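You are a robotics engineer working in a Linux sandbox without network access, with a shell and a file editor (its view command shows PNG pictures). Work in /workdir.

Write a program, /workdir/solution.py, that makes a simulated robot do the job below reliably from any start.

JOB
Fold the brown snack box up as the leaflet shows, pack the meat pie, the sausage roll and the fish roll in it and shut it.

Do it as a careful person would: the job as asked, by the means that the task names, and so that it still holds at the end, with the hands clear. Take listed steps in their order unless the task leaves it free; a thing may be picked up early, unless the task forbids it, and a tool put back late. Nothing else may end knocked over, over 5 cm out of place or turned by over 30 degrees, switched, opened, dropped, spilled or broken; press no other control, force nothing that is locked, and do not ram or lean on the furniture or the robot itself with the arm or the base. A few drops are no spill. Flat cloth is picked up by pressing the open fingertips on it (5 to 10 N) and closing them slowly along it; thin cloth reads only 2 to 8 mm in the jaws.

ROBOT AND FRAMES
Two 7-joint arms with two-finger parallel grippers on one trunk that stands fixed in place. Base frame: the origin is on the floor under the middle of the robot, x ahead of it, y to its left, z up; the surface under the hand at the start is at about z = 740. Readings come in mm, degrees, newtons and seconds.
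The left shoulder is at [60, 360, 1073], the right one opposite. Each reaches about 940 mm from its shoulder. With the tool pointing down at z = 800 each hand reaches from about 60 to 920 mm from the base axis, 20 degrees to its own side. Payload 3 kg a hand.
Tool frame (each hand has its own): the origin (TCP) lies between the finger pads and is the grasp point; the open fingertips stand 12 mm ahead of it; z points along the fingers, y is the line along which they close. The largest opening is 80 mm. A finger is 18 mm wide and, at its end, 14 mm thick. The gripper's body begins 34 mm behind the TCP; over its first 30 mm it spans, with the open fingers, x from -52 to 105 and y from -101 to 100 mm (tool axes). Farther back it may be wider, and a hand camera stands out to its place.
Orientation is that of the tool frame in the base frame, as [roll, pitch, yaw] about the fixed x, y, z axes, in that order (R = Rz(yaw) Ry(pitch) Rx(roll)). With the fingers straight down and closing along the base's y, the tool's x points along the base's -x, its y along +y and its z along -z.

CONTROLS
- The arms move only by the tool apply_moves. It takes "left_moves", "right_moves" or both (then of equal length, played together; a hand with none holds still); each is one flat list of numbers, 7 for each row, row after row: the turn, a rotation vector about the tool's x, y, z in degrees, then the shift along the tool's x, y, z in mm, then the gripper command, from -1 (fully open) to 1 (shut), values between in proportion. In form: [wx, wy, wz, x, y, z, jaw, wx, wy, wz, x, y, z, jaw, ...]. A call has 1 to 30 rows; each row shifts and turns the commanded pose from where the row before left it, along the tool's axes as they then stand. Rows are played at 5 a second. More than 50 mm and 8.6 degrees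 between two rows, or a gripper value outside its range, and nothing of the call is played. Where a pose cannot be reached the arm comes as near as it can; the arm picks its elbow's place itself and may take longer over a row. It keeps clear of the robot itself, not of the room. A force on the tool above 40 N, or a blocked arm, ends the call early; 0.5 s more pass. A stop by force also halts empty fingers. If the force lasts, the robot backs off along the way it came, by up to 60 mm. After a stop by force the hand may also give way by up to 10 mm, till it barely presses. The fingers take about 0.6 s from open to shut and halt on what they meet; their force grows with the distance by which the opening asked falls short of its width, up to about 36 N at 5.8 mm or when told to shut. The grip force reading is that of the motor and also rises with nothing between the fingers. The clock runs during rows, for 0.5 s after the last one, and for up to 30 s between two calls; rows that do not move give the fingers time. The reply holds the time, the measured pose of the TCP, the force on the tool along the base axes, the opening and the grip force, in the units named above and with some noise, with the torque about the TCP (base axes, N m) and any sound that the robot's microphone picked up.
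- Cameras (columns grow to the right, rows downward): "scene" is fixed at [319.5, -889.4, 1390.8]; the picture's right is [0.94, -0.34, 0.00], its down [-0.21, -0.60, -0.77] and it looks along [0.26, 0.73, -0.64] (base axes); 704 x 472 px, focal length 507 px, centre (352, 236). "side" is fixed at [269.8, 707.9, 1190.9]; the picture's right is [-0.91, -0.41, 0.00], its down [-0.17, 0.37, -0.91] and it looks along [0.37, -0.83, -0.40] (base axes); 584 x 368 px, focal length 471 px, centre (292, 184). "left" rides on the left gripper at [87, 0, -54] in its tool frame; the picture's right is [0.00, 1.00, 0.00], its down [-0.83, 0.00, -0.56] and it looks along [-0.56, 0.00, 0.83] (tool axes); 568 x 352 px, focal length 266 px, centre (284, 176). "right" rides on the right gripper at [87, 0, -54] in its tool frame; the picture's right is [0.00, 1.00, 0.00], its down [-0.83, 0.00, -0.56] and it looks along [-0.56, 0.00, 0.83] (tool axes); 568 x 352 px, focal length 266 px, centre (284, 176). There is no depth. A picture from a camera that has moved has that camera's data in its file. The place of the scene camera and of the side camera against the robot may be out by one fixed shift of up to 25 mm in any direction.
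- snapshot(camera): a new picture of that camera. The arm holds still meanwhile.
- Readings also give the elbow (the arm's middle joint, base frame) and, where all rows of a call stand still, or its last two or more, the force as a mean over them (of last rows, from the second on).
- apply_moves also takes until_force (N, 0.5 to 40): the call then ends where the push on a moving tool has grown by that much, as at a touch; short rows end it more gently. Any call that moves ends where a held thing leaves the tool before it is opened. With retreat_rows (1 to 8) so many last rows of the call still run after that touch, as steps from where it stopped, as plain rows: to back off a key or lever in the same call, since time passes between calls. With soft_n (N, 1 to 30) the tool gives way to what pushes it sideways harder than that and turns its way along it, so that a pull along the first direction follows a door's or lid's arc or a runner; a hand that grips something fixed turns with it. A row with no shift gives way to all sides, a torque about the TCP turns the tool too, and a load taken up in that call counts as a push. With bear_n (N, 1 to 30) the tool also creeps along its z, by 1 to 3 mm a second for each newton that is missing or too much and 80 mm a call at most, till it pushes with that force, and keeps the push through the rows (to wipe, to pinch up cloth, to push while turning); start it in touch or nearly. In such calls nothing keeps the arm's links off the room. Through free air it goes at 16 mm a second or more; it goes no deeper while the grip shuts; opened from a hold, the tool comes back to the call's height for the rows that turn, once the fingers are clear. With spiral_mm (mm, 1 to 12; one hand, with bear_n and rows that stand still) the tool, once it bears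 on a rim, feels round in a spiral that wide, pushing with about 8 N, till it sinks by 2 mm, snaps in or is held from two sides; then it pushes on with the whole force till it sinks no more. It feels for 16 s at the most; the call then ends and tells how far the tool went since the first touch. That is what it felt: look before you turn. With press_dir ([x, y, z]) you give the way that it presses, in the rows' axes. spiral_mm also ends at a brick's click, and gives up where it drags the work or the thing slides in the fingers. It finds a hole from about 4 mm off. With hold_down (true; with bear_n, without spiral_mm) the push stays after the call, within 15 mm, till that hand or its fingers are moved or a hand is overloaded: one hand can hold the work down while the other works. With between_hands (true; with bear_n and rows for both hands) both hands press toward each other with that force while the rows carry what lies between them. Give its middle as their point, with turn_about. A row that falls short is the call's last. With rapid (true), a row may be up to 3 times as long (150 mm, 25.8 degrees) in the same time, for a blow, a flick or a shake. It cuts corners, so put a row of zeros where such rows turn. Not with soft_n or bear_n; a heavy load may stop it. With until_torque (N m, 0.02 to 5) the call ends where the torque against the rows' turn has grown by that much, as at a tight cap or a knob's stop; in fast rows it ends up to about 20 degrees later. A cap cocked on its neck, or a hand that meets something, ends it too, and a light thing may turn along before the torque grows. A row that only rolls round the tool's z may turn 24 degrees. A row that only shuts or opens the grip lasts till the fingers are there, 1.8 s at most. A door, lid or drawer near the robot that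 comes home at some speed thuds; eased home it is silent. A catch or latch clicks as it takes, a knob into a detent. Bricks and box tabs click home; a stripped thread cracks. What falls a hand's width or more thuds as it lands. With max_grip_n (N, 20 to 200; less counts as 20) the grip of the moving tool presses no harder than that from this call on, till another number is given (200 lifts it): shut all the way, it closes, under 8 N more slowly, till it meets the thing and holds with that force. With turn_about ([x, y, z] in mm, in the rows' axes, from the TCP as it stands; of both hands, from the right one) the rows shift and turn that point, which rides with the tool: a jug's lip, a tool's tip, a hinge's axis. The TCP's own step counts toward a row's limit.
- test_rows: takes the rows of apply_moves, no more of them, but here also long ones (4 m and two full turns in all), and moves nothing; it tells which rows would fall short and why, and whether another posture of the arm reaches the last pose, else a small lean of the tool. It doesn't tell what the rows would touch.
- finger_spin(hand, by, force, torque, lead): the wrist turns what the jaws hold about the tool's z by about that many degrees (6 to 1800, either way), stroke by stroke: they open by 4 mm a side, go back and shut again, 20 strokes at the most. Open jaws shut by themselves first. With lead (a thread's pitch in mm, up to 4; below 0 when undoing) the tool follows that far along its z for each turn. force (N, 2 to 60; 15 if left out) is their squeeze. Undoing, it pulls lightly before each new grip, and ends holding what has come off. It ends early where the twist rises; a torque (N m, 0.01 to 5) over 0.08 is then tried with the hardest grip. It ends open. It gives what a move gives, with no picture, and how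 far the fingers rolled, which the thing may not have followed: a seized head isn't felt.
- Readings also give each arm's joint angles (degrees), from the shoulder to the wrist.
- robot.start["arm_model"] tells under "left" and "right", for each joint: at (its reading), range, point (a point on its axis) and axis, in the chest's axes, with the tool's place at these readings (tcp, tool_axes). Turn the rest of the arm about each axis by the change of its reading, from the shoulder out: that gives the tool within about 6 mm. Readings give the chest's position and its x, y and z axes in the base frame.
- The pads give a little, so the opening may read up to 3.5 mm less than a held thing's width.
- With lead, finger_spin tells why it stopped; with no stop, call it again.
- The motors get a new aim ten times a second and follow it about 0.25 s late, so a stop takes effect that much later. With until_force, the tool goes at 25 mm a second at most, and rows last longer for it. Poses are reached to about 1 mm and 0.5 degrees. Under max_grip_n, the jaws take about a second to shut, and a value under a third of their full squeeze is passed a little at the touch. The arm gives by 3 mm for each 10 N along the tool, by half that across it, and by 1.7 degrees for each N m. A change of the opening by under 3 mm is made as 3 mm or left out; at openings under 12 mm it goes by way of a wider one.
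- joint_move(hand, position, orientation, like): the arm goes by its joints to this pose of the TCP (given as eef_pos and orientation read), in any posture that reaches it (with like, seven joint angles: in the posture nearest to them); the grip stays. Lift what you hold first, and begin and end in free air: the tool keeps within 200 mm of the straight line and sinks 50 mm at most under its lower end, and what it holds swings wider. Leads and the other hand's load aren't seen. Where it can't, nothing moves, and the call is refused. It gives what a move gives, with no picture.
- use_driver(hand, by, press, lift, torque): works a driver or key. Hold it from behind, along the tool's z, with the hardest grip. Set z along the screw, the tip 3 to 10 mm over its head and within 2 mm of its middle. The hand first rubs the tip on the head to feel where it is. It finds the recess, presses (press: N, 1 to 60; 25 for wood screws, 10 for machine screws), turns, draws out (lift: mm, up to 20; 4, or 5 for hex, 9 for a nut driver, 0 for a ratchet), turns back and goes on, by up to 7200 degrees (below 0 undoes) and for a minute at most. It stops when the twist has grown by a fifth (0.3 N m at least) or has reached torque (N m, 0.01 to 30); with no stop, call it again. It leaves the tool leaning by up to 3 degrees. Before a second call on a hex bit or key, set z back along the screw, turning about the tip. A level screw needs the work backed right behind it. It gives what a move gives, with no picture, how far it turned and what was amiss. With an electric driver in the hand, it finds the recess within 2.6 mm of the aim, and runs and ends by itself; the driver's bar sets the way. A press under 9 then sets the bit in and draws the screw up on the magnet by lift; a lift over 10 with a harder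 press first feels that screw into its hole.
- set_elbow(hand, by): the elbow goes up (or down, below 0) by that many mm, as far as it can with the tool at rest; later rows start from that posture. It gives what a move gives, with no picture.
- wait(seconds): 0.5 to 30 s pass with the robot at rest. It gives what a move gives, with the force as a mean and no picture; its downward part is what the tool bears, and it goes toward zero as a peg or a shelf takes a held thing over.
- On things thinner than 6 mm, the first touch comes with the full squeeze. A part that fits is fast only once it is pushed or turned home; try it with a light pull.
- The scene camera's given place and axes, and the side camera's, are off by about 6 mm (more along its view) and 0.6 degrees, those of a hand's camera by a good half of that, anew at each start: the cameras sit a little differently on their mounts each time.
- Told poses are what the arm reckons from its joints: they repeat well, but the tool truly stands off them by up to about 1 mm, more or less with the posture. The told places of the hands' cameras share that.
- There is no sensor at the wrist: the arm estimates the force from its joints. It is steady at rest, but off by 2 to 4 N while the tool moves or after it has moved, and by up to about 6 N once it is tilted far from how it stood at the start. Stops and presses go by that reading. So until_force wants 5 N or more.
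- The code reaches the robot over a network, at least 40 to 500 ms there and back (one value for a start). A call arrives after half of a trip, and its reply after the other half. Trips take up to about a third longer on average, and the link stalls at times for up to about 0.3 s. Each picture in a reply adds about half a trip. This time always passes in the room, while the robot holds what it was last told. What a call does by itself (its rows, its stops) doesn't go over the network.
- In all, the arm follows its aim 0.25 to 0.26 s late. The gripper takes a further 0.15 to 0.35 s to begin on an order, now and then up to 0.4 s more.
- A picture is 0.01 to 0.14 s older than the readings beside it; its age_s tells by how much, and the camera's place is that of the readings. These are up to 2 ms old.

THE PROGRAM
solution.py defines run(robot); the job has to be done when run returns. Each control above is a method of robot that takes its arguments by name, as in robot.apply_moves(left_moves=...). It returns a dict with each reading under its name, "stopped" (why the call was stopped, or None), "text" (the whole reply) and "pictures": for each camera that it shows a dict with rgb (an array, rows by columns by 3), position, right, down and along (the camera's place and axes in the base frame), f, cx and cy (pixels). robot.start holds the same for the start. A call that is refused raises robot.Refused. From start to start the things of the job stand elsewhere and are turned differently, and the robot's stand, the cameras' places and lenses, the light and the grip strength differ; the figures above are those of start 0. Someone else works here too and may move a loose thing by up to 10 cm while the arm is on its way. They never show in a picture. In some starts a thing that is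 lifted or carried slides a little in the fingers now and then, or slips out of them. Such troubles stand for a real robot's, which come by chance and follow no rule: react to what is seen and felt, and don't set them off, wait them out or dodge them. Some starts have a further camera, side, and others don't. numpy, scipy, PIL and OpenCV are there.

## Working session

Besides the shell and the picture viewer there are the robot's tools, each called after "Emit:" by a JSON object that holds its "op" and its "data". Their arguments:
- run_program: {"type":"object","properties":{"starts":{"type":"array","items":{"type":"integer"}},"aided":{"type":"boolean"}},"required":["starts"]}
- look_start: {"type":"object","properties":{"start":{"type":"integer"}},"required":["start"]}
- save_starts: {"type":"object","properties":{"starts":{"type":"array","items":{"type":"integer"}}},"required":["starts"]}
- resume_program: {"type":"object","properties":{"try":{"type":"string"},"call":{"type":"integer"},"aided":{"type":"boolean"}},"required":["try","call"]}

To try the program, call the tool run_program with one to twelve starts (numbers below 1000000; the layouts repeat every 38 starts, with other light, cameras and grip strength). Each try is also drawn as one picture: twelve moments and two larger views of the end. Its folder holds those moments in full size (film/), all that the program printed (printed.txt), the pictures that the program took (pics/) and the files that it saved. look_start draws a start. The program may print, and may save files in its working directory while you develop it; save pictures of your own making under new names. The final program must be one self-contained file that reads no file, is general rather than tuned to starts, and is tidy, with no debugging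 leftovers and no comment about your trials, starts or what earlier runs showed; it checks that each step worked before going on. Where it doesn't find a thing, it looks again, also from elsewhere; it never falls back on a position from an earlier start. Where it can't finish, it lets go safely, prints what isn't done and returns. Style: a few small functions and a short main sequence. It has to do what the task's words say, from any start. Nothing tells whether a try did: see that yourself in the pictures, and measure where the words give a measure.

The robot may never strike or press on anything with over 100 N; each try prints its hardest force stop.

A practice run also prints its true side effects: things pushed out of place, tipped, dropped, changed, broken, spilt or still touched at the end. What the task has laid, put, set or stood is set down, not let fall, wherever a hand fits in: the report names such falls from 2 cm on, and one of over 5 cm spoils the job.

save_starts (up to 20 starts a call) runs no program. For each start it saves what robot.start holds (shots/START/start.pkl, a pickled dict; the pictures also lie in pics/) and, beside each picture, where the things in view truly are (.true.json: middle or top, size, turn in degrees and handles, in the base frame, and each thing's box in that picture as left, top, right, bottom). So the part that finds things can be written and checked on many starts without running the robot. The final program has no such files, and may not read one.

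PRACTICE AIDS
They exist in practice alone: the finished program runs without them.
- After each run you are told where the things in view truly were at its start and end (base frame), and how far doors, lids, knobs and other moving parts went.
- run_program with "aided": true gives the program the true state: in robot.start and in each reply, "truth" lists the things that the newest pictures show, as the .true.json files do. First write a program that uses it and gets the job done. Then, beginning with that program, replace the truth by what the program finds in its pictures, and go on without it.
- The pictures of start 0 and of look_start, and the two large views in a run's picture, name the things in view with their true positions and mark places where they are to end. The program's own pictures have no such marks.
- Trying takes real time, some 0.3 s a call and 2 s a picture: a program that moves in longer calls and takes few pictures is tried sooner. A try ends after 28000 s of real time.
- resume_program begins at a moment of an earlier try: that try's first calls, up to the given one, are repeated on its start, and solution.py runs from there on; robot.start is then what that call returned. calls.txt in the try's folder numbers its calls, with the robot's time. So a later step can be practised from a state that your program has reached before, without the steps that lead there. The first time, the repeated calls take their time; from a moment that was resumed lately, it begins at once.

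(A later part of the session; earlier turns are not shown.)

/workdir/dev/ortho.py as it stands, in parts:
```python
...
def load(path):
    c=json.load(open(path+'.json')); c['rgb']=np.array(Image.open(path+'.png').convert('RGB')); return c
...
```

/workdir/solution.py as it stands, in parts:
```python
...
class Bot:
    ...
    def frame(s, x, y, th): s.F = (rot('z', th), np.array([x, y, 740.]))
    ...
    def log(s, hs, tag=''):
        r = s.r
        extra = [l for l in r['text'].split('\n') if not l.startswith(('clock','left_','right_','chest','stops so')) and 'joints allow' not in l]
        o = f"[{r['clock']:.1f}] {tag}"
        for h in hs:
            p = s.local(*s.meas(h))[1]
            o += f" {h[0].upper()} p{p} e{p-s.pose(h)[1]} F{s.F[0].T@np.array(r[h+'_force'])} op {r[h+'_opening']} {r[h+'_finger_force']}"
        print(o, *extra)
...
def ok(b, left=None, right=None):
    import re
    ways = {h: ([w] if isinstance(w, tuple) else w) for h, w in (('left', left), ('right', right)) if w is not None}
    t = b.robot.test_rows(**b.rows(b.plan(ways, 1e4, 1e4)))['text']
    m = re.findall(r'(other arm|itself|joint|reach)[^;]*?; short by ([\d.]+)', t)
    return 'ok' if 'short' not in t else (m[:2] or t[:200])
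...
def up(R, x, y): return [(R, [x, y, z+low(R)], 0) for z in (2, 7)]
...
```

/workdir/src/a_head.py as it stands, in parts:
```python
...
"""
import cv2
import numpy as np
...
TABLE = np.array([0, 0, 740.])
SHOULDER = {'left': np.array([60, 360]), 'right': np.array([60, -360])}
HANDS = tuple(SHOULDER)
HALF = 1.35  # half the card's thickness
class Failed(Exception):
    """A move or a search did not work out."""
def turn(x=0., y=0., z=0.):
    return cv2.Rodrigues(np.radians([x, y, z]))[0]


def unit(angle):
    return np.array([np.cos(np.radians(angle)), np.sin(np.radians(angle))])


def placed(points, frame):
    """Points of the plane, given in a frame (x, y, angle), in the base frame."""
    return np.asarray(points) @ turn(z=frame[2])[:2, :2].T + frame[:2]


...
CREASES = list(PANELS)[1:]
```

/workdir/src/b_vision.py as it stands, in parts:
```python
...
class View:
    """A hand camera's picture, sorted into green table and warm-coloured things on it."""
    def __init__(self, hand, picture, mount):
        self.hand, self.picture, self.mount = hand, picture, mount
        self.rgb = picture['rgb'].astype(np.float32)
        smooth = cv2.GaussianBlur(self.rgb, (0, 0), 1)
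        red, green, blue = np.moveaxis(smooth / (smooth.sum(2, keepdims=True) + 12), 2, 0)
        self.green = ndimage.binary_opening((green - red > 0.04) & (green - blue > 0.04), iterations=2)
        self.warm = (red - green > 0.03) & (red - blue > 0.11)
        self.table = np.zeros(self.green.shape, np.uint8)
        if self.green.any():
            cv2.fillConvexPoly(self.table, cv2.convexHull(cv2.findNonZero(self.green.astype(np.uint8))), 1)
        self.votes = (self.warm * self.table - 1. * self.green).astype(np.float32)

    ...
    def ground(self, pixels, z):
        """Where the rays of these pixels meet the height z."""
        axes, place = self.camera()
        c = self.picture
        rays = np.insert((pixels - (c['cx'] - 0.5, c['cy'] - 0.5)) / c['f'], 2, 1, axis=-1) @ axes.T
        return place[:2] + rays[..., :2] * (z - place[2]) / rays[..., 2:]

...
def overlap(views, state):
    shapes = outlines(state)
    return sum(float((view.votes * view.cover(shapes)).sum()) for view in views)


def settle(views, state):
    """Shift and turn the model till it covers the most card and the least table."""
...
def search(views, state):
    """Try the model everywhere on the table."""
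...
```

```bash
cd /workdir; for f in 26 27 28 29; do echo "--- e$f"; cat dev/e$f.py; done; grep -h -i -m2 "click" runs/049_start18/printed.txt | cut -c1-300; grep -h -m2 "held thing" runs/07*_start18/printed.txt | cut -c1-600 | head -3; grep -h -m1 "out of reach" runs/0*_start18/printed.txt | cut -c1-700 | head -2; python - <<'E'
import pickle,numpy as np,cv2
print(pickle.load(open('shots/18/start.pkl','rb')).keys())
r=[]
for s in range(38):
    S=pickle.load(open(f'shots/{s}/start.pkl','rb'))
    for c,p in S['pictures'].items():
        a=cv2.GaussianBlur(p['rgb'].astype(np.float32),(0,0),1); a/=a.sum(2,keepdims=True)+12
        g=a[...,1]-a[...,0]; m=cv2.erode((g>0.07).astype(np.uint8),np.ones((9,9)))>0
        if m.sum()>2000: r.append((np.percentile(g[m],1),np.median(g[m]),np.median((a[...,1]-a[...,2])[m]),((g>0.04)&(g<0.07)).mean()))
print(np.percentile(r,[0,5,50,95,100],axis=0).round(3))
E
```

```text
--- e26
def run(robot):
    b = Bot(robot); b.frame(499, 2, 38.3); b.strict = True
    lift(b, 'left', 60); lift(b, 'right', 130); b.go(left=(tool(180), [-60, 60, 230], 0), right=(tool(0), [-250, -400, 230], 0))
    grip_side(b); shift_box(b, 510, -30, 0); let_side(b); lift(b, 'left', 60); refresh(b)
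    close(b)
--- e27
def raw(b, h, gs, tag, **kw):
    r = b.robot.apply_moves(**{h+'_moves': [float(v) for g in gs for v in (0, 0, 0, 0, 0, 0, jaw(g))]}, **kw); b.r = r; b.open[h] = gs[-1]
    o = f"{tag} ask {gs[-1]} [{r['clock']:.1f}] {r[h+'_opening']}/{r[h+'_finger_force']} {r['stopped']}"
    if r['stopped']: b.cmd = {k: b.meas(k) for k in HANDS}
    for _ in range(3):
        r = b.robot.wait(seconds=0.5); o += f" | {r[h+'_opening']}/{r[h+'_finger_force']}"
    print(o)
def run(robot):
    b = Bot(robot); b.frame(509.8, -29.8, 0); b.strict = True
    look(b, 'scene', 'side')
    b.go(left=(b.pose('left')[0], [0, 150, 200], 80))
    for n in ('meat pie', 'fish roll'):
        for k, z in enumerate((140, 45, 45, 45)):
            t = b.T[n]; c = np.array(t['centre'])-b.F[1]; yaw = (t['yaw']+180) % 180-180
            if yaw < -150: yaw += 180
            w = t['size'][1]; R = tool(yaw); p = np.array([c[0], c[1], 8])
            if k == 0: swing(b, 'left', tool(yaw), [c[0], c[1], 140], yaw)
            else: b.go(left=(R, [c[0], c[1], z], 80))
            look(b, 'left')
        print(n, z, b.T[n]['centre'], b.T[n]['yaw'])
        b.go(left=[(R, p+[0, 0, 37], w+18), (R, p, w+18), (R, p, w+18)], until_force=6)
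        for gs in ([w-2], [w-4], [w-6], [w+1, w-3], [w-4]*4):
            raw(b, 'left', gs, n); raw(b, 'left', [w+12], '   open')
        b.go(left=[(R, p+[0, 0, 100], w+18)]); look(b, 'left')
--- e28
def raw(b, h, g, tag, n=24):
    r = b.robot.apply_moves(**{h+'_moves': [0, 0, 0, 0.3, 0, 0, jaw(g)]}); b.r = r; b.open[h] = g; t0 = r['clock']
    o = f"{tag} ask {g} {r[h+'_opening']}/{r[h+'_finger_force']} {bool(r['stopped'])}"
    for _ in range(n):
        r = b.robot.test_rows(**{h+'_moves': [0, 0, 0, 0, 0, 0, jaw(g)]})
        if h+'_opening' not in r: r = b.robot.snapshot(camera='left')
        o += f" |{r['clock']-t0:.2f} {r[h+'_opening']}/{r[h+'_finger_force']}"
    print(o)
    b.robot.apply_moves(**{h+'_moves': [0, 0, 0, -0.3, 0, 0, jaw(g+12)]}); b.robot.wait(seconds=1)
def run(robot):
    b = Bot(robot); b.frame(509.8, -29.8, 0); b.strict = True
    print(robot.test_rows(left_moves=[0,0,0,0,0,0,-1]).keys())
    look(b, 'scene', 'side')
    b.go(left=(b.pose('left')[0], [0, 150, 200], 80))
    for n in ('meat pie',):
        t = b.T[n]; c = np.array(t['centre'])-b.F[1]; yaw = (t['yaw']+180) % 180-180
        w = t['size'][1]; R = tool(yaw); p = np.array([c[0], c[1], 8])
        swing(b, 'left', tool(yaw), [c[0], c[1], 140], yaw)
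        b.go(left=[(R, p+[0, 0, 37], w+8), (R, p, w+8), (R, p, w+8)])
        for g in (w-2, w-3, w-4, w-6): raw(b, 'left', g, n, 16)
--- e29
def run(robot):
    b = Bot(robot); b.frame(509.8, -29.8, 0); b.strict = True
    pack(b); refresh(b); close(b)
[303.7]  L p[ 1.4 98.  13.9] e[1.4 6.  0.9] F[ 0.1 -0.7 -1.6] op 34.2 0.0 heard: click, click
[593.9]  L p[ 87.  221.8   7.8] e[-0.2  0.  -0.2] F[1.4 0.8 1.1] op 34.0 2.0 R p[  40.8 -437.2  230.3] e[0.1 0.1 0. ] F[ 0.3 -0.1 -0.9] op 0.0 20.1 stopped in row 3 (left hand): the held thing left the tool; the commanded pose is now the measured one
[596.3]  L p[ 86.9 221.9   8. ] e[-0.3  0.1  0. ] F[0.7 1.3 0.6] op 26.4 11.8 R p[  40.8 -437.2  230.3] e[0.1 0.1 0. ] F[ 0.3 -0.3 -0.8] op 0.0 20.5 stopped in row 3 (left hand): the held thing left the tool; the commanded pose is now the measured one
meat pie ask 53.0 [570.5] 52.2/2.1 stopped in row 1 (left hand): the held thing left the tool; the commanded pose is now the measured one | 52.0/1.4 | 52.0/1.5 | 52.0/1.6
[61.5]  L p[-71.2  73.   90.7] e[0. 0. 0.] F[-4.7  4.4 -2.7] op 2.7 26.2 left hand out of reach, approached as far as the arm can: row 8 (row 8: the arm would meet the other arm; short by 6.0 mm and 1.0 degrees)
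[60.1]  L p[-81.5  72.5  79.1] e[0. 0. 0.] F[-1.7  2.2 -3.2] op 2.4 25.3 left hand out of reach, approached as far as the arm can: row 6 (row 6: the arm would meet the other arm; short by 6.0 mm and 1.0 degrees)
dict_keys(['stopped', 'text', 'clock', 'left_eef_pos', 'left_orientation', 'left_force', 'left_wrist_torque', 'left_opening', 'left_finger_force', 'left_joint angles', 'left_elbow', 'right_eef_pos', 'right_orientation', 'right_force', 'right_wrist_torque', 'right_opening', 'right_finger_force', 'right_joint angles', 'right_elbow', 'chest position', 'chest axes', 'pictures', 'arm_model'])
[[0.072 0.085 0.1   0.004]
 [0.077 0.095 0.111 0.005]
 [0.092 0.118 0.124 0.008]
 [0.111 0.137 0.141 0.022]
 [0.125 0.148 0.152 0.058]]
```

```bash
cd /workdir; sed -i 's/(green - red > 0.04) & (green - blue > 0.04)/(green - red > 0.05) \& (green - blue > 0.05)/' src/b_vision.py
cat > src/d_motion.py <<'E'


# ---------------------------------------------------------------- moving

DOWN = np.diag([-1., 1, -1])
BASE = np.zeros(3)


def pose(x, y, z, yaw, rx=0., ry=0., gap=0.):
    """The middle of the fingertips, the hand's turn about the vertical, its lean about x and y, and its opening."""
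    return np.array([x, y, z, yaw, rx, ry, gap], float)


def axes_of(p):
    return turn(p[4], p[5]) @ turn(z=p[3]) @ DOWN


def tcp_of(p):
    return p[:3] + TABLE - 12 * axes_of(p)[:, 2]


def in_base(p, frame):
    return np.r_[placed(p[:2], frame), p[2], p[3] + frame[2], placed(p[4:6], (0, 0, frame[2])), p[6]]


def moved(p, x=0, y=0, z=0, back=0, gap=None):
    return np.r_[p[:3] + (x, y, z) - back * axes_of(p)[:, 2], p[3:6], p[6] if gap is None else gap]


def level(p, z):
    """The pose with the lowest corner of its fingertips at the height z."""
    return moved(p, z=z - p[2] + np.abs(axes_of(p)[2, :2]) @ (9, 14 + p[6] / 2))


def tipped(p, pivot, tilt, share=1.):
    """The pose swung about a level axis; the hand's own lean follows by this share."""
    return np.r_[pivot + turn(*tilt) @ (p[:3] - pivot), p[3], p[4:6] + share * np.asarray(tilt), p[6]]


def row(start, end):
    axes = axes_of(start)
    spin = Rotation.from_matrix(axes.T @ axes_of(end)).as_rotvec(degrees=True)
    return [*spin, *axes.T @ (tcp_of(end) - tcp_of(start)), np.clip(1 - end[6] / 40, -1, 1)]


class Arms:
    """Plays ways made of poses. `aim` holds both hands' commanded poses, in the base frame."""

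    def __init__(self, robot):
        self.robot, self.reading, self.clicks = robot, robot.start, 0
        self.aim = np.array([pose(0, 0, 0, 0, gap=80)] * 2)
        self.aim = self.measured()

    def measured(self):
        poses = self.aim.copy()
        for hand, p in zip(HANDS, poses):
            axes = Rotation.from_euler('xyz', self.reading[hand + '_orientation'], degrees=True).as_matrix()
            p[:3] = self.reading[hand + '_eef_pos'] + 12 * axes[:, 2] - TABLE
            x, y, z = axes[:, 2]
            p[4:6] = np.degrees(np.arctan2(np.hypot(x, y), -z)) * np.array([y, -x]) / (np.hypot(x, y) + 1e-9)
            x, y, _ = turn(p[4], p[5]).T @ -axes[:, 0]
            p[3] += (np.degrees(np.arctan2(y, x)) - p[3] + 180) % 360 - 180
        return poses

    def split(self, goals, step):
        """Cut the way from the aim through the goals into rows."""
        path, last = [], self.aim
        for goal in goals:
            change = goal - last
            need = max(np.linalg.norm(change[:, :3], axis=1).max() / step,
                       np.linalg.norm(change[:, 3:6], axis=1).max() / 8, 1)
            rows = np.linspace(last, goal, int(np.ceil(need - 1e-6)) + 1)[1:]
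            rows[:, :, 6] = goal[:, 6]
            path += list(rows)
            last = goal
        return path

    def play(self, path, **guard):
        poses = np.array([self.aim] + path)
        moves = {hand + '_moves': [float(v) for a, b in zip(poses[:-1, k], poses[1:, k]) for v in row(a, b)]
                 for k, hand in enumerate(HANDS)}
        self.reading, self.aim = self.robot.apply_moves(**moves, **guard), path[-1]
        self.clicks += self.reading['text'].count('click')
        stop = self.reading['stopped'] or re.search('hand out of reach.*', self.reading['text'])
        if stop:
            self.aim = self.measured()
        return stop and (stop if isinstance(stop, str) else stop.group())

    def go(self, frame, left=(), right=(), step=40, **guard):
        """Move both hands together through their poses. Returns False where the guard ended the move at a touch."""
        ways = [[in_base(p, frame) for p in way] or [aim] for way, aim in zip((left, right), self.aim)]
        goals = [np.array([way[min(k, len(way) - 1)] for way in ways]) for k in range(max(map(len, ways)))]
        path, restarts = self.split(goals, step), 0
        while path:
            stop = self.play(path[:30], **guard)
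            if not stop:
                path = path[30:]
            elif 'held thing' in stop and restarts < 6:  # the jaws also report this as they settle on card or pastry
                path = self.split(path[int(re.search(r'row (\d+)', self.reading['text']).group(1)) - 1:], step)
                restarts += 1
            elif guard and 'reach' not in stop:
                return False
            else:
                raise Failed(stop)
        return True

    def swing(self, hand, frame, p, posture=None):
        """Go by the joints, to come out in this posture, or else in the usual one with the elbow a little outward."""
        k, p = HANDS.index(hand), in_base(p, frame)
        if posture is None:
            x, y = p[:2] - SHOULDER[hand]
            side = 2 * k - 1
            bearing = np.degrees(np.arctan2(side * y, x))
            posture = bearing - 20, 25, 20, 115, -10, 70, bearing - side * p[3]
        orientation = Rotation.from_matrix(axes_of(p)).as_euler('xyz', degrees=True)
        self.reading = self.robot.joint_move(hand=hand, position=tcp_of(p).tolist(), orientation=orientation.tolist(),
                                             like=[float(v) for v in posture])
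        self.aim[k, :6] = p[:6]
        self.aim = self.measured()

    def rise(self, z):
        self.go(BASE, *([moved(p, z=max(z - p[2], 0))] for p in self.aim))

    def holds_card(self, hand):
        return 1 < self.reading[hand + '_opening'] < 6


class Section:
    """An upright plane across a crease: u runs from (x, y) along `way`, and the hand leans that way."""

    def __init__(self, x, y, way, yaw, length=0., offset=9):
        self.origin, self.way, self.yaw, self.length, self.offset = np.array([x, y]), way, yaw, length, offset

    def at(self, u, z, lean, offset=None, gap=0):
        """The pose whose fingertips have their middle `offset` further out than the point (u, z)."""
        du, dz = unit(-lean) * (self.offset if offset is None else offset)
        return pose(*self.origin + (u + du) * unit(self.way), z + dz, self.yaw, *lean * unit(self.way + 90), gap)

    def on(self, angle, lean=25, bite=10):
        """The side of the fingers against the panel folded to `angle`, their tips `bite` in from its edge."""
        edge = self.length * unit(angle) + HALF * unit(angle - 90) + (0, HALF)
        return self.at(*edge - bite * unit(max(angle, 90 - lean)), lean)


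# ---------------------------------------------------------------- keeping track of the box

HOME = {'left': pose(-100, 150, 220, -90, gap=80), 'right': pose(20, -280, 250, 90, gap=80)}
OVERVIEW = pose(410, 230, 380, 0, gap=80), pose(410, -230, 380, 0, gap=80)


def within_reach(hand, p, reach=740):
    out = p[:2] - SHOULDER[hand]
    return moved(p, *out * min(reach / np.linalg.norm(out) - 1, 0))


class Cell(Arms):
    """The arms and what their cameras have found out: the table's edge, and the box's place and creases."""

    def __init__(self, robot):
        super().__init__(robot)
        self.mounts = {hand: np.zeros(6) for hand in HANDS}
        self.box = np.zeros(3 + len(CREASES))
        self.edge = None

    def move(self, left=(), right=(), **options):
        return self.go(self.box[:3], left, right, **options)

    def angle(self, crease):
        return self.box[3 + CREASES.index(crease)]

    def view(self, hand):
        return View(hand, self.robot.snapshot(camera=hand)['pictures'][hand], self.mounts[hand])

    def views_from(self, left, right):
        self.rise(130)
        self.go(BASE, [within_reach('left', left)] * 2, [within_reach('right', right)] * 2)
        return [self.view(hand) for hand in HANDS]

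    def fit(self, views, expected):
        """Follow the box from its last state; the creases in `expected` may have come to any angle."""
        state = self.box.copy()
        slack = np.r_[30, 30, 10, np.where(np.abs(state[3:]) > 4, 2, 0.5)]
        places = {3 + CREASES.index(crease): angle for crease, angle in expected.items()}
        state[list(places)], slack[list(places)] = list(places.values()), 5
        state = settle(views, state)
        for k, angle in places.items():
            trials = [np.r_[state[:k], angle + off, state[k + 1:]] for off in np.arange(-angle - 20, 110 - angle, 4)]
            state = max([state] + trials, key=lambda trial: overlap(views, trial) - 6 * abs(trial[k] - angle))
        return fit_edges(views, settle(views, state), slack)

    def look(self, expected=None):
        """Find the box anew, from above its two ends or else from higher up."""
        expected = expected or {}
        views = self.views_from(*(in_base(HOME[hand], self.box[:3]) for hand in HANDS))
        state, support = self.fit(views, expected)
        if support < 70:
            views += self.views_from(*OVERVIEW)
            self.box = search(views, state)
            state, support = self.fit(views, expected)
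        if support < 70:
            raise Failed('the box is not to be seen')
        self.box = state
E
sed -i 's/^import cv2$/import re\n\nimport cv2/' src/a_head.py
cat > src/e_steps.py <<'E'


def survey(cell):
    """Find the flat card and the table's edge, and learn from the card how the cameras sit on the hands."""
    views = cell.views_from(*OVERVIEW)
    state = search(views, cell.box)
    x, y = min(state[0], 570), state[1]
    for left, right in ((0, -90), (-180, 0), (-90, 90)):
        views += cell.views_from(pose(x, y + 110, 220, left, gap=80), pose(x, y - 250, 220, right, gap=80))
    slack = np.r_[50, 50, 20, np.full(len(CREASES), 0.05)]
    for calibrate in (False, True, True):
        state, support = fit_edges(views, state, slack, calibrate)
    if support < 500:
        raise Failed('the flat card is not to be seen')
    cell.box = state
    cell.edge = min(np.percentile(view.ground(np.argwhere(view.green)[:, ::-1], 0)[:, 0], 0.1) for view in views[-2:])


# ---------------------------------------------------------------- moving the box about

def is_at(cell, goal, slack):
    return (np.abs(cell.box[:3] - goal) < slack).all()


def edge_goal(cell):
    return np.array([cell.edge + 108, np.clip(cell.box[1], -190, -110), 0])


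def push_card(cell, goal):
    """Push the flat card toward the robot with a finger in the inner corner at each end of its far side."""
    fingers = {'left': level(pose(98, 171.5, 0, 0, ry=-15), 0.5), 'right': level(pose(90.5, -349.5, 0, 0, ry=-15), 0.5)}
    start = cell.box[:3]
    beyond = np.linalg.norm(placed(fingers['left'][:2], start) - SHOULDER['left']) - 820
    if beyond > 0:
        fingers = {'right': fingers['left']}
        goal = np.r_[placed((-0.5 * (beyond + 40), 0), start), start[2] + (beyond + 40) / 6.2]
    spots = {hand: moved(p, x=7, y=np.sign(p[1]) * 4) for hand, p in fingers.items()}
    cell.move(**{hand: [moved(p, z=110), moved(p, z=35)] for hand, p in spots.items()})
    if cell.move(**{hand: [moved(p, z=5), moved(p, z=2), p] for hand, p in spots.items()}, until_force=12):
        frames = np.linspace(start, goal, 12)
        cell.go(BASE, **{hand: [in_base(p, frame) for frame in frames] for hand, p in fingers.items()}, step=9)
        cell.go(goal, **{hand: [moved(p, z=2), moved(p, z=20)] for hand, p in spots.items()})


def bring_to_edge(cell):
    """Lay the flat card along the table's edge, with its near side wall hanging over."""
    for _ in range(4):
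        push_card(cell, edge_goal(cell))
        cell.look()
        if is_at(cell, (cell.edge + 85, -150, 0), (40, 105, 7)):
            return
    raise Failed('the card does not lie along the edge')


WALL_GRIP = pose(-91.5, 50, 32, -90, rx=-12)


def take_wall(cell, hand, grip, gap=36, **other):
    """Close a hand on a standing wall, while the other one takes its own way."""
    above = moved(grip, back=55, gap=gap)
    cell.move(**{hand: [level(above, 130), above, moved(grip, gap=gap), grip, grip]}, **other)
    if not cell.holds_card(hand):
        raise Failed('no card between the fingers')


def leave_wall(grip, gap=30):
    return [moved(grip, gap=gap)] * 2 + [moved(grip, back=60, gap=gap)]


def shift(cell, x, y, angle=0):
    """Slide the box by its near wall to where the arms can do the next fold."""
    goal = np.array([x, y, angle], float)
    for _ in range(3):
        if is_at(cell, goal, (18, 22, 5)):
            return
        take_wall(cell, 'left', WALL_GRIP)
        frames = np.linspace(cell.box[:3], goal, int(np.abs(goal - cell.box[:3]) @ (1, 1, 5) / 20) + 2)
        cell.go(BASE, [in_base(moved(WALL_GRIP, z=1.5), frame) for frame in frames])
        cell.box[:3] = goal
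        cell.move([WALL_GRIP, *leave_wall(WALL_GRIP)])
        cell.look()
    raise Failed('the box does not stay where it is put')


# ---------------------------------------------------------------- folding

def hover(holder):
    return [level(holder, z) for z in (130, 70, 30, 15, 10, 7)]


def press(holder, z=-2.5):
    """Down onto the card; the arm gives, so that the depth sets the force."""
    return [level(holder, h) for h in (5.6, 4.8, 4, 3.2, *np.linspace(2.4, z, 5))]


def unpress(holder):
    return [level(holder, 2), level(holder, 7)]


def sweep(cell, way, back):
    """Fold a panel too far with the right hand, hold it till the crease takes the bend, and let it come back."""
    cell.move(right=way + [way[-1]] * 18, step=6)
    cell.move(right=back, step=20)


def arc(panel, start, end, step=4):
    poses = [panel.on(angle) for angle in np.linspace(start, end, int(abs(end - start) / step) + 1)]
    return [moved(p, z=max(6.2 - p[2], 0)) if start else p for p in poses]


def sweep_side(cell, side, holder, start):
    way = arc(side, start, 158)
    outside = moved(way[0], *22 * unit(side.way))
    cell.move(hover(holder), [level(outside, 130), moved(outside, z=50), outside])
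    cell.move(press(holder, -3))
    sweep(cell, way, arc(side, 150, 78, 8) + [side.at(35, 90, 25)])


def fold_near_side(cell):
    sweep_side(cell, Section(-91.5, 5, 180, 0, 53.2), pose(30, 75, 0, -180, rx=-12), 0)


def break_crease(cell, hands, grip, holder, depth, pivot, tilt, share):
    """Raise a panel that lies too flat to get under: hold it down and tip the rest of the box up about its crease."""
    lifter, presser = hands
    take_wall(cell, lifter, grip, **{presser: hover(holder)})
    cell.move(**{presser: press(holder, depth)})
    way = [tipped(grip, pivot, part, share) for part in np.linspace((0, 0), tilt, 16)]
    cell.move(**{lifter: way[1:] + [way[-1]] * 15})
    cell.move(**{lifter: way[:6:-1] + [way[6]] * 3 + way[6::-1] + leave_wall(grip, 36),
                 presser: [level(holder, depth)] * 9 + unpress(holder) + [level(holder, 40)]})


def work_place(cell):
    x = max(495, cell.edge + 60)
    return x, -115 - 0.5 * (x - 495)


def crease_inner_wall(cell):
    shift(cell, *work_place(cell))
    break_crease(cell, ('right', 'left'), pose(-93.5, -58, 35, 90, rx=20), pose(35, 157, 0, -90), -1.5,
                 (0, 149.5, HALF), (-48, 0), 0.7)


def fold_far_side(cell):
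    if cell.angle('far side') < 9:
        shift(cell, *work_place(cell))
        break_crease(cell, ('left', 'right'), pose(-94, 70, 38, -90, ry=-4), pose(108, -75, 0, 180, ry=20), -0.5,
                     (91.5, 0, HALF), (0, 44), 0.65)
        cell.look({'far side': 16})
    sweep_side(cell, Section(91.5, -35, 0, 180, 53.2), pose(-25, 35, 0, 0, rx=-12), 15)


def turn_ear(cell, hands, holder, sx, sy):
    """Take an ear of a standing side and turn it in about its upright crease."""
    turner, presser = hands

    def at(angle):
        spot = placed((2 * sx, 45 * sy), (91.5 * sx, 93.2 * sy, angle * sx * sy))
        return pose(*spot, 25, sx * sy * (0.88 * angle - 86))
    take_wall(cell, turner, at(-16), 40, **{presser: [level(holder, 7)]})
    cell.move(**{presser: press(holder)})
    angles = *np.linspace(-16, 156, 21), *[156] * 15, *np.linspace(156, 85, 9)
    cell.move(**{turner: [at(angle) for angle in angles]})
    cell.move(**{turner: leave_wall(at(85), 24), presser: unpress(holder)})


def turn_ears(cell, hands, holder, end, sy):
    cell.move(**{hands[1]: hover(holder)[:3]})
    for side, sx in (('far', 1), ('near', -1)):
        if cell.angle(f'{side} {end} ear') < 30:
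            turn_ear(cell, hands, holder, sx, sy)


def turn_front_ears(cell):
    turn_ears(cell, ('left', 'right'), pose(0, -180, 0, 90), 'front', 1)


def turn_back_ears(cell):
    turn_ears(cell, ('right', 'left'), pose(0, 134, 0, -90, rx=-10), 'back', -1)


LID_HOLDER = pose(0, -230, 0, 90, rx=10)
FRONT = Section(0, 0, 90, 0)


def fold_inner_wall(cell):
    wall = Section(0, 149.5, 90, 0, 59.5, offset=14)

    def on(angle):
        p = wall.on(angle, 6, np.interp(angle, (0, 20, 70, 100), (5, 12, 12, 16)))
        return moved(p, z=max(4.5 - p[2], 0))
    outside = moved(on(8), y=14)
    cell.move([level(outside, 130), moved(outside, z=30), moved(outside, z=5), moved(on(8), y=10)], hover(LID_HOLDER))
    cell.move(right=press(LID_HOLDER, -3))
    cell.move([on(angle) for angle in range(8, 153, 4)] + [on(152)] * 15, step=5)
    cell.move([on(angle) for angle in range(145, 80, -10)] + [FRONT.at(182, 85, 0, 0)], step=12)


def raise_front_wall(cell):
    def grip(front, inner):
        y, z = (96.5, HALF) + 53 * unit(front) + 50 * unit(front + inner)
        return moved(pose(0, y, z, 0, rx=0.55 * (front + inner - 90)), back=-8)
    take_wall(cell, 'left', grip(0, 85), 40, right=hover(LID_HOLDER))
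    cell.move(right=press(LID_HOLDER, -3.5))
    angles = *np.linspace((0, 85), (88, 55), 25), *[(88, 55)] * 15, *np.linspace((88, 55), (50, 80), 9)
    cell.move([grip(*pair) for pair in angles] + leave_wall(grip(50, 80)))


def roll_inner_wall(cell):
    """Straddle the two walls, roll the inner one over and down, and squeeze till its tabs click into the floor."""
    def jaws(y, z, lean, gap):
        return FRONT.at(y, z, lean, -gap / 2, gap)
    keys = [((142, 39, 20, 80), 0), ((96, 42, 25, 80), 12), ((97, 42, 42, 80), 5), ((97, 42, 42, 48), 8),
            ((97, 39, 12, 40), 2), ((97, 32, 0, 36), 1), ((97, 13, 0, 36), 5), ((97, 13, 0, 26), 3),
            ((97.5, 14, 0, 18), 2), ((98, 15, 0, 11), 2), ((98, 15, 0, 7), 1)]
    cell.move([jaws(150, 130, 15, 80), jaws(150, 60, 20, 80), jaws(*keys[0][0])], hover(LID_HOLDER))
    cell.move(right=press(LID_HOLDER))
    cell.clicks = 0
    cell.move([jaws(*key) for (a, _), (b, n) in zip(keys, keys[1:]) for key in np.linspace(a, b, n + 1)[1:]], step=8)
    for x in (0, 0, 45, -45):
        squeeze = pose(x, 92, 13, 0)
        cell.move([moved(squeeze, gap=34 * (x != 0))] + [squeeze] * 8 + [moved(squeeze, gap=34)] * 3, step=15)
        if cell.clicks >= 2:
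            return
    raise Failed('the tabs did not click')


def hold_by_wall(depth):
    return [moved(WALL_GRIP, z=-z) for z in range(1, depth + 1)]


def tuck_back_ears(cell):
    """The ears have sprung back; now that the sides are locked, push them well in, out of the back wall's way."""
    shift(cell, max(560, cell.edge + 100), -10)
    take_wall(cell, 'left', WALL_GRIP)
    cell.move(hold_by_wall(3))
    for sx in (1, -1):
        def at(angle):
            spot = placed((HALF * sx, -46), (91.5 * sx, -93.2, -angle * sx)) - (14 * sx, 9)
            return pose(*spot, 36, 90, rx=12)
        cell.move(right=[level(at(62), 100)] + [at(angle) for angle in np.linspace(62, 170, 15)] + [at(170)] * 15
                  + [at(angle) for angle in np.linspace(170, 86, 7)] + [level(at(86), 90)])
    cell.move([WALL_GRIP, *leave_wall(WALL_GRIP)])


def raise_back_wall(cell):
    """Tip the box forward to get a finger under the lid's end, and swing lid and back wall up as one."""
    back = Section(0, -96.6, -90, -90, 280.4)

    def on(angle):
        return back.on(angle, np.interp(angle, (25, 70), (55, 20)), 22)
    tips = [tipped(WALL_GRIP, (0, 97.85, 0), (-angle, 0)) for angle in (0, 2, 4, 6, 8)]
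    outside = moved(on(9), y=-35, z=3)
    take_wall(cell, 'left', WALL_GRIP, right=[pose(0, -400, 170, -90, rx=30), moved(outside, z=60), outside])
    cell.move(tips + tips[-1:])
    cell.move(right=[on(9)], step=8)
    cell.move(tips[::-1] + hold_by_wall(6))
    cell.move(right=[on(angle) for angle in (*np.linspace(9, 93, 34), *[93] * 10, *range(88, 59, -5))]
              + [moved(on(60), y=-90), moved(on(60), y=-90, z=50)])
    cell.move([WALL_GRIP, *leave_wall(WALL_GRIP)], [pose(0, -350, 280, 0)])


def fold_on_lid(cell, panel, holder, top, depth=-6, posture=None):
    """Press the lid down flat, with a finger of the other hand under the panel, and sweep the panel over."""
    def on_lid(angle):
        y, z = (-96.6, HALF) + (-96.6 - holder[1]) * unit(180 - angle) + HALF * unit(90 - angle)
        return level(moved(holder, y=y - holder[1]), z + 1)
    way = arc(panel, 15, top)
    outside = moved(way[0], *20 * unit(panel.way))
    high = pose(*outside[:2], 220, panel.yaw)
    waiting = pose(holder[0], -20, 220, holder[3])
    if posture:
        cell.move([waiting], [pose(*HOME['right'][:4])])
        cell.swing('right', cell.box[:3], high, posture)
    cell.move([waiting], [high, moved(high, z=-85), moved(outside, z=15)])
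    cell.move([moved(on_lid(36), z=60)] + [on_lid(angle) for angle in range(36, 8, -3)])
    cell.move(right=[(outside + way[0]) / 2, way[0]])
    cell.move([on_lid(angle) for angle in range(8, 0, -1)] + press(holder, depth))
    away = panel.at(70, 100, 0)
    sweep(cell, way, arc(panel, top - 8, top / 2, 8) + [panel.at(40, 70, 10), away, moved(away, y=-110, z=110)])
    cell.move([on_lid(angle) for angle in (0, 2, 6, 12, 20, 28, 36)] + [level(on_lid(36), 200), waiting])
    if posture:
        cell.swing('right', cell.box[:3], HOME['right'])


def fold_near_wing(cell):
    shift(cell, max(497, cell.edge + 35), 0, 36)
    fold_on_lid(cell, Section(-87.1, -238, 180, 0, 44.5), pose(25, -220, 0, -180, rx=-12), 170,
                posture=(-80, 65, 85, 140, -80, 60, 15))


def fold_far_wing(cell):
    shift(cell, max(500, cell.edge + 55), -25)
    fold_on_lid(cell, Section(87.1, -240, 0, 180, 44.5), pose(-25, -220, 0, 0, rx=-12), 170)


def fold_flap(cell):
    """Only so far that the flap keeps its spring: that is what holds the lid shut."""
    fold_on_lid(cell, Section(0, -332.6, -90, 90, 44), pose(0, -220, 0, -90, rx=-12), 103, depth=-3.8)
E
cat > src/f_pack.py <<'E'


# ---------------------------------------------------------------- shutting

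def lid_point(angle, s, off=0.):
    """(y, z) of the lid's outer face, s from its crease, with the back wall upright."""
    return (-96.4, 54.35) + s * unit(90 - angle) + (HALF + off) * unit(180 - angle)


def on_lid_back(angle, off=0):
    s = np.interp(angle, (0, 42, 60), (165, 90, 55))
    return Section(0, 0, 90, 90).at(*lid_point(angle, s, off), -np.interp(angle, (0, 30), (38, 28)), -9)


def on_flap(lid, flap, s=25, off=0):
    point = lid_point(lid, 183, -HALF) + s * unit(90 - lid - flap) + (HALF + off) * unit(180 - lid - flap)
    return Section(0, 0, 90, -90).at(*point, 22)


def astride_lid(angle, out=0, up=0, gap=60):
    """Open jaws over the box's back edge: one finger steadies the back wall and the other one bears on the lid."""
    rest = 90 - angle
    lean = rest + np.degrees(np.arcsin((13.25 * unit(rest)[0] - 0.9 + HALF + 0.9 * unit(rest)[1]) / gap))
    return FRONT.at(-97 - out, 42 + up, -lean, gap / 2, gap)


def swing_lid_over(cell):
    lid = Section(0, -96.6, -90, 90, 236)
    way = [lid.on(angle, np.interp(angle, (25, 70), (55, 35)), 18) for angle in np.linspace(17, 90, 22)]
    grip = pose(91.5, 55, 38, -90, rx=-38)
    take_wall(cell, 'left', grip, 24,
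              right=[pose(0, -420, 230, 90, rx=20), moved(way[0], y=-70, z=60), moved(way[0], y=-50), way[0]])
    cell.move([moved(grip, z=-z) for z in (1, 2, 3)])
    cell.move(right=way + [on_lid_back(angle) for angle in np.linspace(0, 42, 15)])
    clear = moved(grip, back=35, gap=24)
    cell.move([grip, *leave_wall(grip, 24)[:2], clear, moved(clear, y=90, z=20, gap=0), pose(0, 160, 140, -90, rx=-22)])
    cell.move(right=[on_lid_back(angle) for angle in (*np.linspace(42, 60, 9), *[60] * 5)])


def shut_lid(cell):
    """Swing the lid over, steer its flap in behind the front wall, and press it home."""
    swing_lid_over(cell)
    cell.move([on_flap(60, 58, off=off) for off in (25, 8, 2)] + [on_flap(60, 66), on_flap(60, 75)])
    cell.move(right=[moved(on_lid_back(60), y=-20, z=25), astride_lid(57, 25, 45), astride_lid(57, 12, 8),
                     astride_lid(58, 4), astride_lid(60), astride_lid(60)])
    course = ((61, 83, 25), (62, 90, 27), (64, 96, 29), (66, 102, 30), (68, 104, 30), (70, 105, 30), (72, 105, 30),
              (74, 105, 30), (76, 105, 30), (78, 103, 26), (80, 100, 21), (82, 97, 15))
    cell.move([on_flap(*key) for key in course], [astride_lid(key[0]) for key in course], step=4)
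    cell.move([on_flap(82, 97, 15, off) for off in (2, 4, 8, 16)] + [pose(0, 160, 90, -90, rx=-22)])
    cell.move(right=[astride_lid(angle) for angle in (*range(83, 93), *[92] * 15, 90, 86)]
              + [astride_lid(82, 3), astride_lid(80, 15, 10), astride_lid(80, 40, 100)])
E
sed -i 's/(13.25 \* unit(rest)\[0\] - 0.9 + HALF + 0.9 \* unit(rest)\[1\])/(unit(rest) @ (12.35, 0.9) + HALF)/' src/f_pack.py
cat > src/g_main.py <<'E'


# ---------------------------------------------------------------- the job

def ears(side, angle):
    return {f'{side} {end} ear': angle for end in ('front', 'back')}


STEPS = [  # what is done, how, and the angles at which the creases should rest after it
    ('find the card', survey, None),
    ('lay the card along the edge', bring_to_edge, None),
    ('fold up the near side', fold_near_side, {'near side': 86, **ears('near', -19)}),
    ('loosen the crease of the inner wall', crease_inner_wall, {'inner wall': 16}),
    ('fold up the far side', fold_far_side, {'far side': 86, **ears('far', -18)}),
    ('turn in the front ears', turn_front_ears, {'near front ear': 80, 'far front ear': 80}),
    ('turn in the back ears', turn_back_ears, {'near back ear': 80, 'far back ear': 80}),
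    ('fold the inner wall', fold_inner_wall, {'inner wall': 84}),
    ('raise the front wall', raise_front_wall, {'front wall': 49, 'inner wall': 82}),
    ('roll the inner wall over', roll_inner_wall, {'front wall': 90, 'inner wall': 180}),
    ('tuck in the back ears', tuck_back_ears, {'near back ear': 96, 'far back ear': 96}),
    ('raise the back wall', raise_back_wall, {'back wall': 26}),
    ('fold the near wing', fold_near_wing, {'back wall': 24, 'near wing': 95}),
    ('fold the far wing', fold_far_wing, {'back wall': 24, 'far wing': 95}),
    ('fold the flap', fold_flap, {'back wall': 24, 'flap': 58}),
    ('shut the lid', shut_lid, {'back wall': 90, 'lid': 90, 'flap': 90})]


def attempt(cell, name, action, expected):
    """Do a step and check it; where it went wrong, let go, look at how things stand and try again."""
    for _ in range(3):
        try:
            action(cell)
            if expected is not None:
                cell.look(expected)
            wrong = [crease for crease in expected or () if abs(cell.angle(crease) - expected[crease]) > 14]
            if not wrong:
                return True
            print(f'Could not {name}: the {wrong[0]} stands at {cell.angle(wrong[0]):.0f} degrees.')
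        except (Failed, cell.robot.Refused) as trouble:
            print(f'Could not {name}: {trouble}.')
            recover(cell, expected)
    return False


def recover(cell, expected):
    with contextlib.suppress(Failed, cell.robot.Refused):
        cell.go(BASE, *([moved(p, gap=max(p[6], 24))] * 2 + [moved(p, back=40, gap=max(p[6], 24))] for p in cell.aim))
    with contextlib.suppress(Failed, cell.robot.Refused):
        cell.look(expected)


def run(robot):
    cell = Cell(robot)
    for k, step in enumerate(STEPS):
        if not attempt(cell, *step):
            print('Not done:', ', '.join(name for name, *_ in STEPS[k:]) + '.')
            return
    print('The box is folded, packed and shut.')
E
sed -i 's/^import re$/import contextlib\nimport re/' src/a_head.py
cat > src/z_debug.py <<'E'


# ================= DEBUG
import pickle, time
np.set_printoptions(precision=1, suppress=True, linewidth=170)
TN = {'near side': 'right side', 'far side': 'left side', 'front wall': 'front wall', 'back wall': 'back wall', 'lid': 'lid', 'flap': 'lid flap',
      'near wing': 'right lid wing', 'far wing': 'left lid wing', 'near front ear': 'right front ear', 'far front ear': 'left front ear',
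      'near back ear': 'right back ear', 'far back ear': 'left back ear'}
LOG = []; TRUTH = {}; LOGF = open('log.txt', 'w')
def dlog(*a): print(*a, file=LOGF, flush=True)
def trueframe(T):
    if 'brown snack box' not in T: return None
    A = [(0, 0)]; B = [T['brown snack box']['centre'][:2]]
    for k, v in {'back wall': (0, -96.5), 'front wall': (0, 96.5), 'right side': (-91.5, 0), 'left side': (91.5, 0)}.items():
        if k in T: A.append(v); B.append(T[k]['pivot'][:2])
    A = np.array(A, float); B = np.array(B, float); a = A-A.mean(0); b = B-B.mean(0)
    th = np.degrees(np.arctan2((a[:, 0]*b[:, 1]-a[:, 1]*b[:, 0]).sum(), (a*b).sum())) if len(A) > 1 else T['brown snack box']['yaw'] % 360-180
    return np.r_[B.mean(0)-turn(z=th)[:2, :2] @ A.mean(0), th]
def _view(self, hand):
    r = self.robot.snapshot(camera=hand); T = {t['name'].replace('brown snack box ', ''): t for t in r.get('truth') or []}
    TRUTH.update(T); LOG.append(dict(hand=hand, picture=r['pictures'][hand], truth=T, box=self.box.copy(), mount=self.mounts[hand].copy(), clock=self.reading['clock'], step=STEP[0], aim=self.aim.copy()))
    return View(hand, r['pictures'][hand], self.mounts[hand])
Cell.view = _view
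def report(cell, tag):
    tf = trueframe(TRUTH); o = []
    for c in CREASES:
        t = TRUTH.get(TN.get(c), {}).get('now')
        if c == 'inner wall' and 'wall top' in TRUTH and c in TRUTH: t = TRUTH['wall top']['now']+TRUTH[c]['now']
        if abs(cell.angle(c)) > 2 or abs(t or 0) > 2: o.append(''.join(w[0] for w in c.split())+('l' if c in ('flap', 'front wall') else '')+f'={cell.angle(c):.0f}/'+(f'{t:.0f}' if t is not None else '?'))
    dlog(f"  [{cell.reading['clock']:.0f}] {tag} {cell.box[:3]} err {cell.box[:3]-tf if tf is not None else None} n={SUP[0]}", *o, 'q', *(np.round(cell.reading[h+'_joint angles']).astype(int).tolist() for h in HANDS))
SUP = [0]; STEP = ['']; _fe = fit_edges
def fit_edges(*a):
    r = _fe(*a); SUP[0] = r[1]; return r
_look = Cell.look
def look(self, expected=None):
    TRUTH.clear(); _look(self, expected); report(self, 'look')
Cell.look = look
_play = Arms.play; NC = [0]
def play(self, path, **guard):
    s = _play(self, path, **guard); r = self.reading
    extra = [l for l in r['text'].split('\n') if not l.startswith(('clock', 'left_', 'right_', 'chest', 'stops so')) and 'joints allow' not in l]
    e = (self.measured()-path[-1])[:, :3]
    if extra or np.abs(e).max() > 5 or VERBOSE: dlog(f"    [{r['clock']:.1f}] L{path[-1][0]} e{e[0]} F{np.array(r['left_force'])} {r['left_opening']}/{r['left_finger_force']} R{path[-1][1]} e{e[1]} F{np.array(r['right_force'])} {r['right_opening']}/{r['right_finger_force']}", *extra)
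    return s
Arms.play = play
_attempt = attempt
def attempt(cell, name, action, expected):
    STEP[0] = name; dlog(f"[{cell.reading['clock']:.0f}] {name}")
    def once(c):
        TRIES[0] += 1
        if TRIES[0] > MAXTRIES: raise SystemExit
        try: action(c)
        except (Failed, c.robot.Refused) as e: dlog('  FAILED', e); raise
    TRIES = [0]
    ok = _attempt(cell, name, once, expected)
    if action is survey: report(cell, 'survey'); dlog('  edge', cell.edge, cell.mounts)
    STATES.append((name, cell.reading['clock'], cell.box.copy(), cell.edge, {h: m.copy() for h, m in cell.mounts.items()}, cell.aim.copy()))
    if name == LAST: raise SystemExit
    return ok
STATES = []; _run = run
def run(robot):
    try:
        if RESUME:
            cell = Cell(robot); name, _, cell.box, cell.edge, cell.mounts, cell.aim = RESUME; cell.aim = cell.measured()
            names = [s[0] for s in STEPS]
            for step in STEPS[names.index(name)+1:]:
                if not attempt(cell, *step): break
        else: _run(robot)
    except SystemExit: pass
    finally: pickle.dump((LOG, STATES), open('log.pkl', 'wb'))
E
cat > mk.py <<'E'
import sys,glob,pickle,numpy as np
# usage: mk.py [final] [last=STEP] [tries=N] [verbose=1] [resume=RUNDIR:STEP]
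opt=dict(a.split('=',1) if '=' in a else (a,1) for a in sys.argv[1:])
src=''.join(open(f).read() for f in sorted(glob.glob('/workdir/src/[a-y]*.py')))
if 'final' not in opt:
    res='None'
    if 'resume' in opt:
        d,st=opt['resume'].split(':'); d=glob.glob(f'/workdir/runs/{d}*')[0]
        S=[s for s in pickle.load(open(d+'/log.pkl','rb'))[1] if st in s[0]][0]
        res=f"({S[0]!r},0,np.array({S[2].tolist()}),{float(S[3])},{{h:np.array(m) for h,m in {({h:m.tolist() for h,m in S[4].items()})}.items()}},np.array({S[5].tolist()}))"
        calls=[l.split() for l in open(d+'/calls.txt') if l[0].isdigit()]
        k=max(i for i,c in enumerate(calls) if float(c[1])<=S[1]+0.06 and c[3]!='snapshot')
        print('try',d.split('/')[-1],'call',calls[k][0],calls[k:k+3])
    last=[l.split("'")[1] for l in src.split('\n') if l.startswith("    ('") and opt.get('last','@') in l]
    src+=open('/workdir/src/z_debug.py').read()+f"\nLAST={last[0] if last else None!r}; MAXTRIES={opt.get('tries',3)}; VERBOSE={opt.get('verbose',0)}; RESUME={res}\n"
    if 'extra' in opt: src+=open(opt['extra']).read()
open('/workdir/solution.py','w').write(src); compile(src,'solution.py','exec'); print(len(src.split('\n')),'lines')
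E
python mk.py last="near side" tries=1; python - <<'E'
import json,glob
print(json.load(open('/workdir/shots/18/pics/000_scene.true.json'))['things'][4])
E
```

```text
933 lines
{'name': 'fish roll', 'centre': [654.0, 291.0, 752.0], 'size': [115.0, 30.0, 25.0], 'yaw': 3.0, 'tilt': 0, 'foot_top_z': [740.0, 765.0], 'box': [259, 147, 294, 172]}
```

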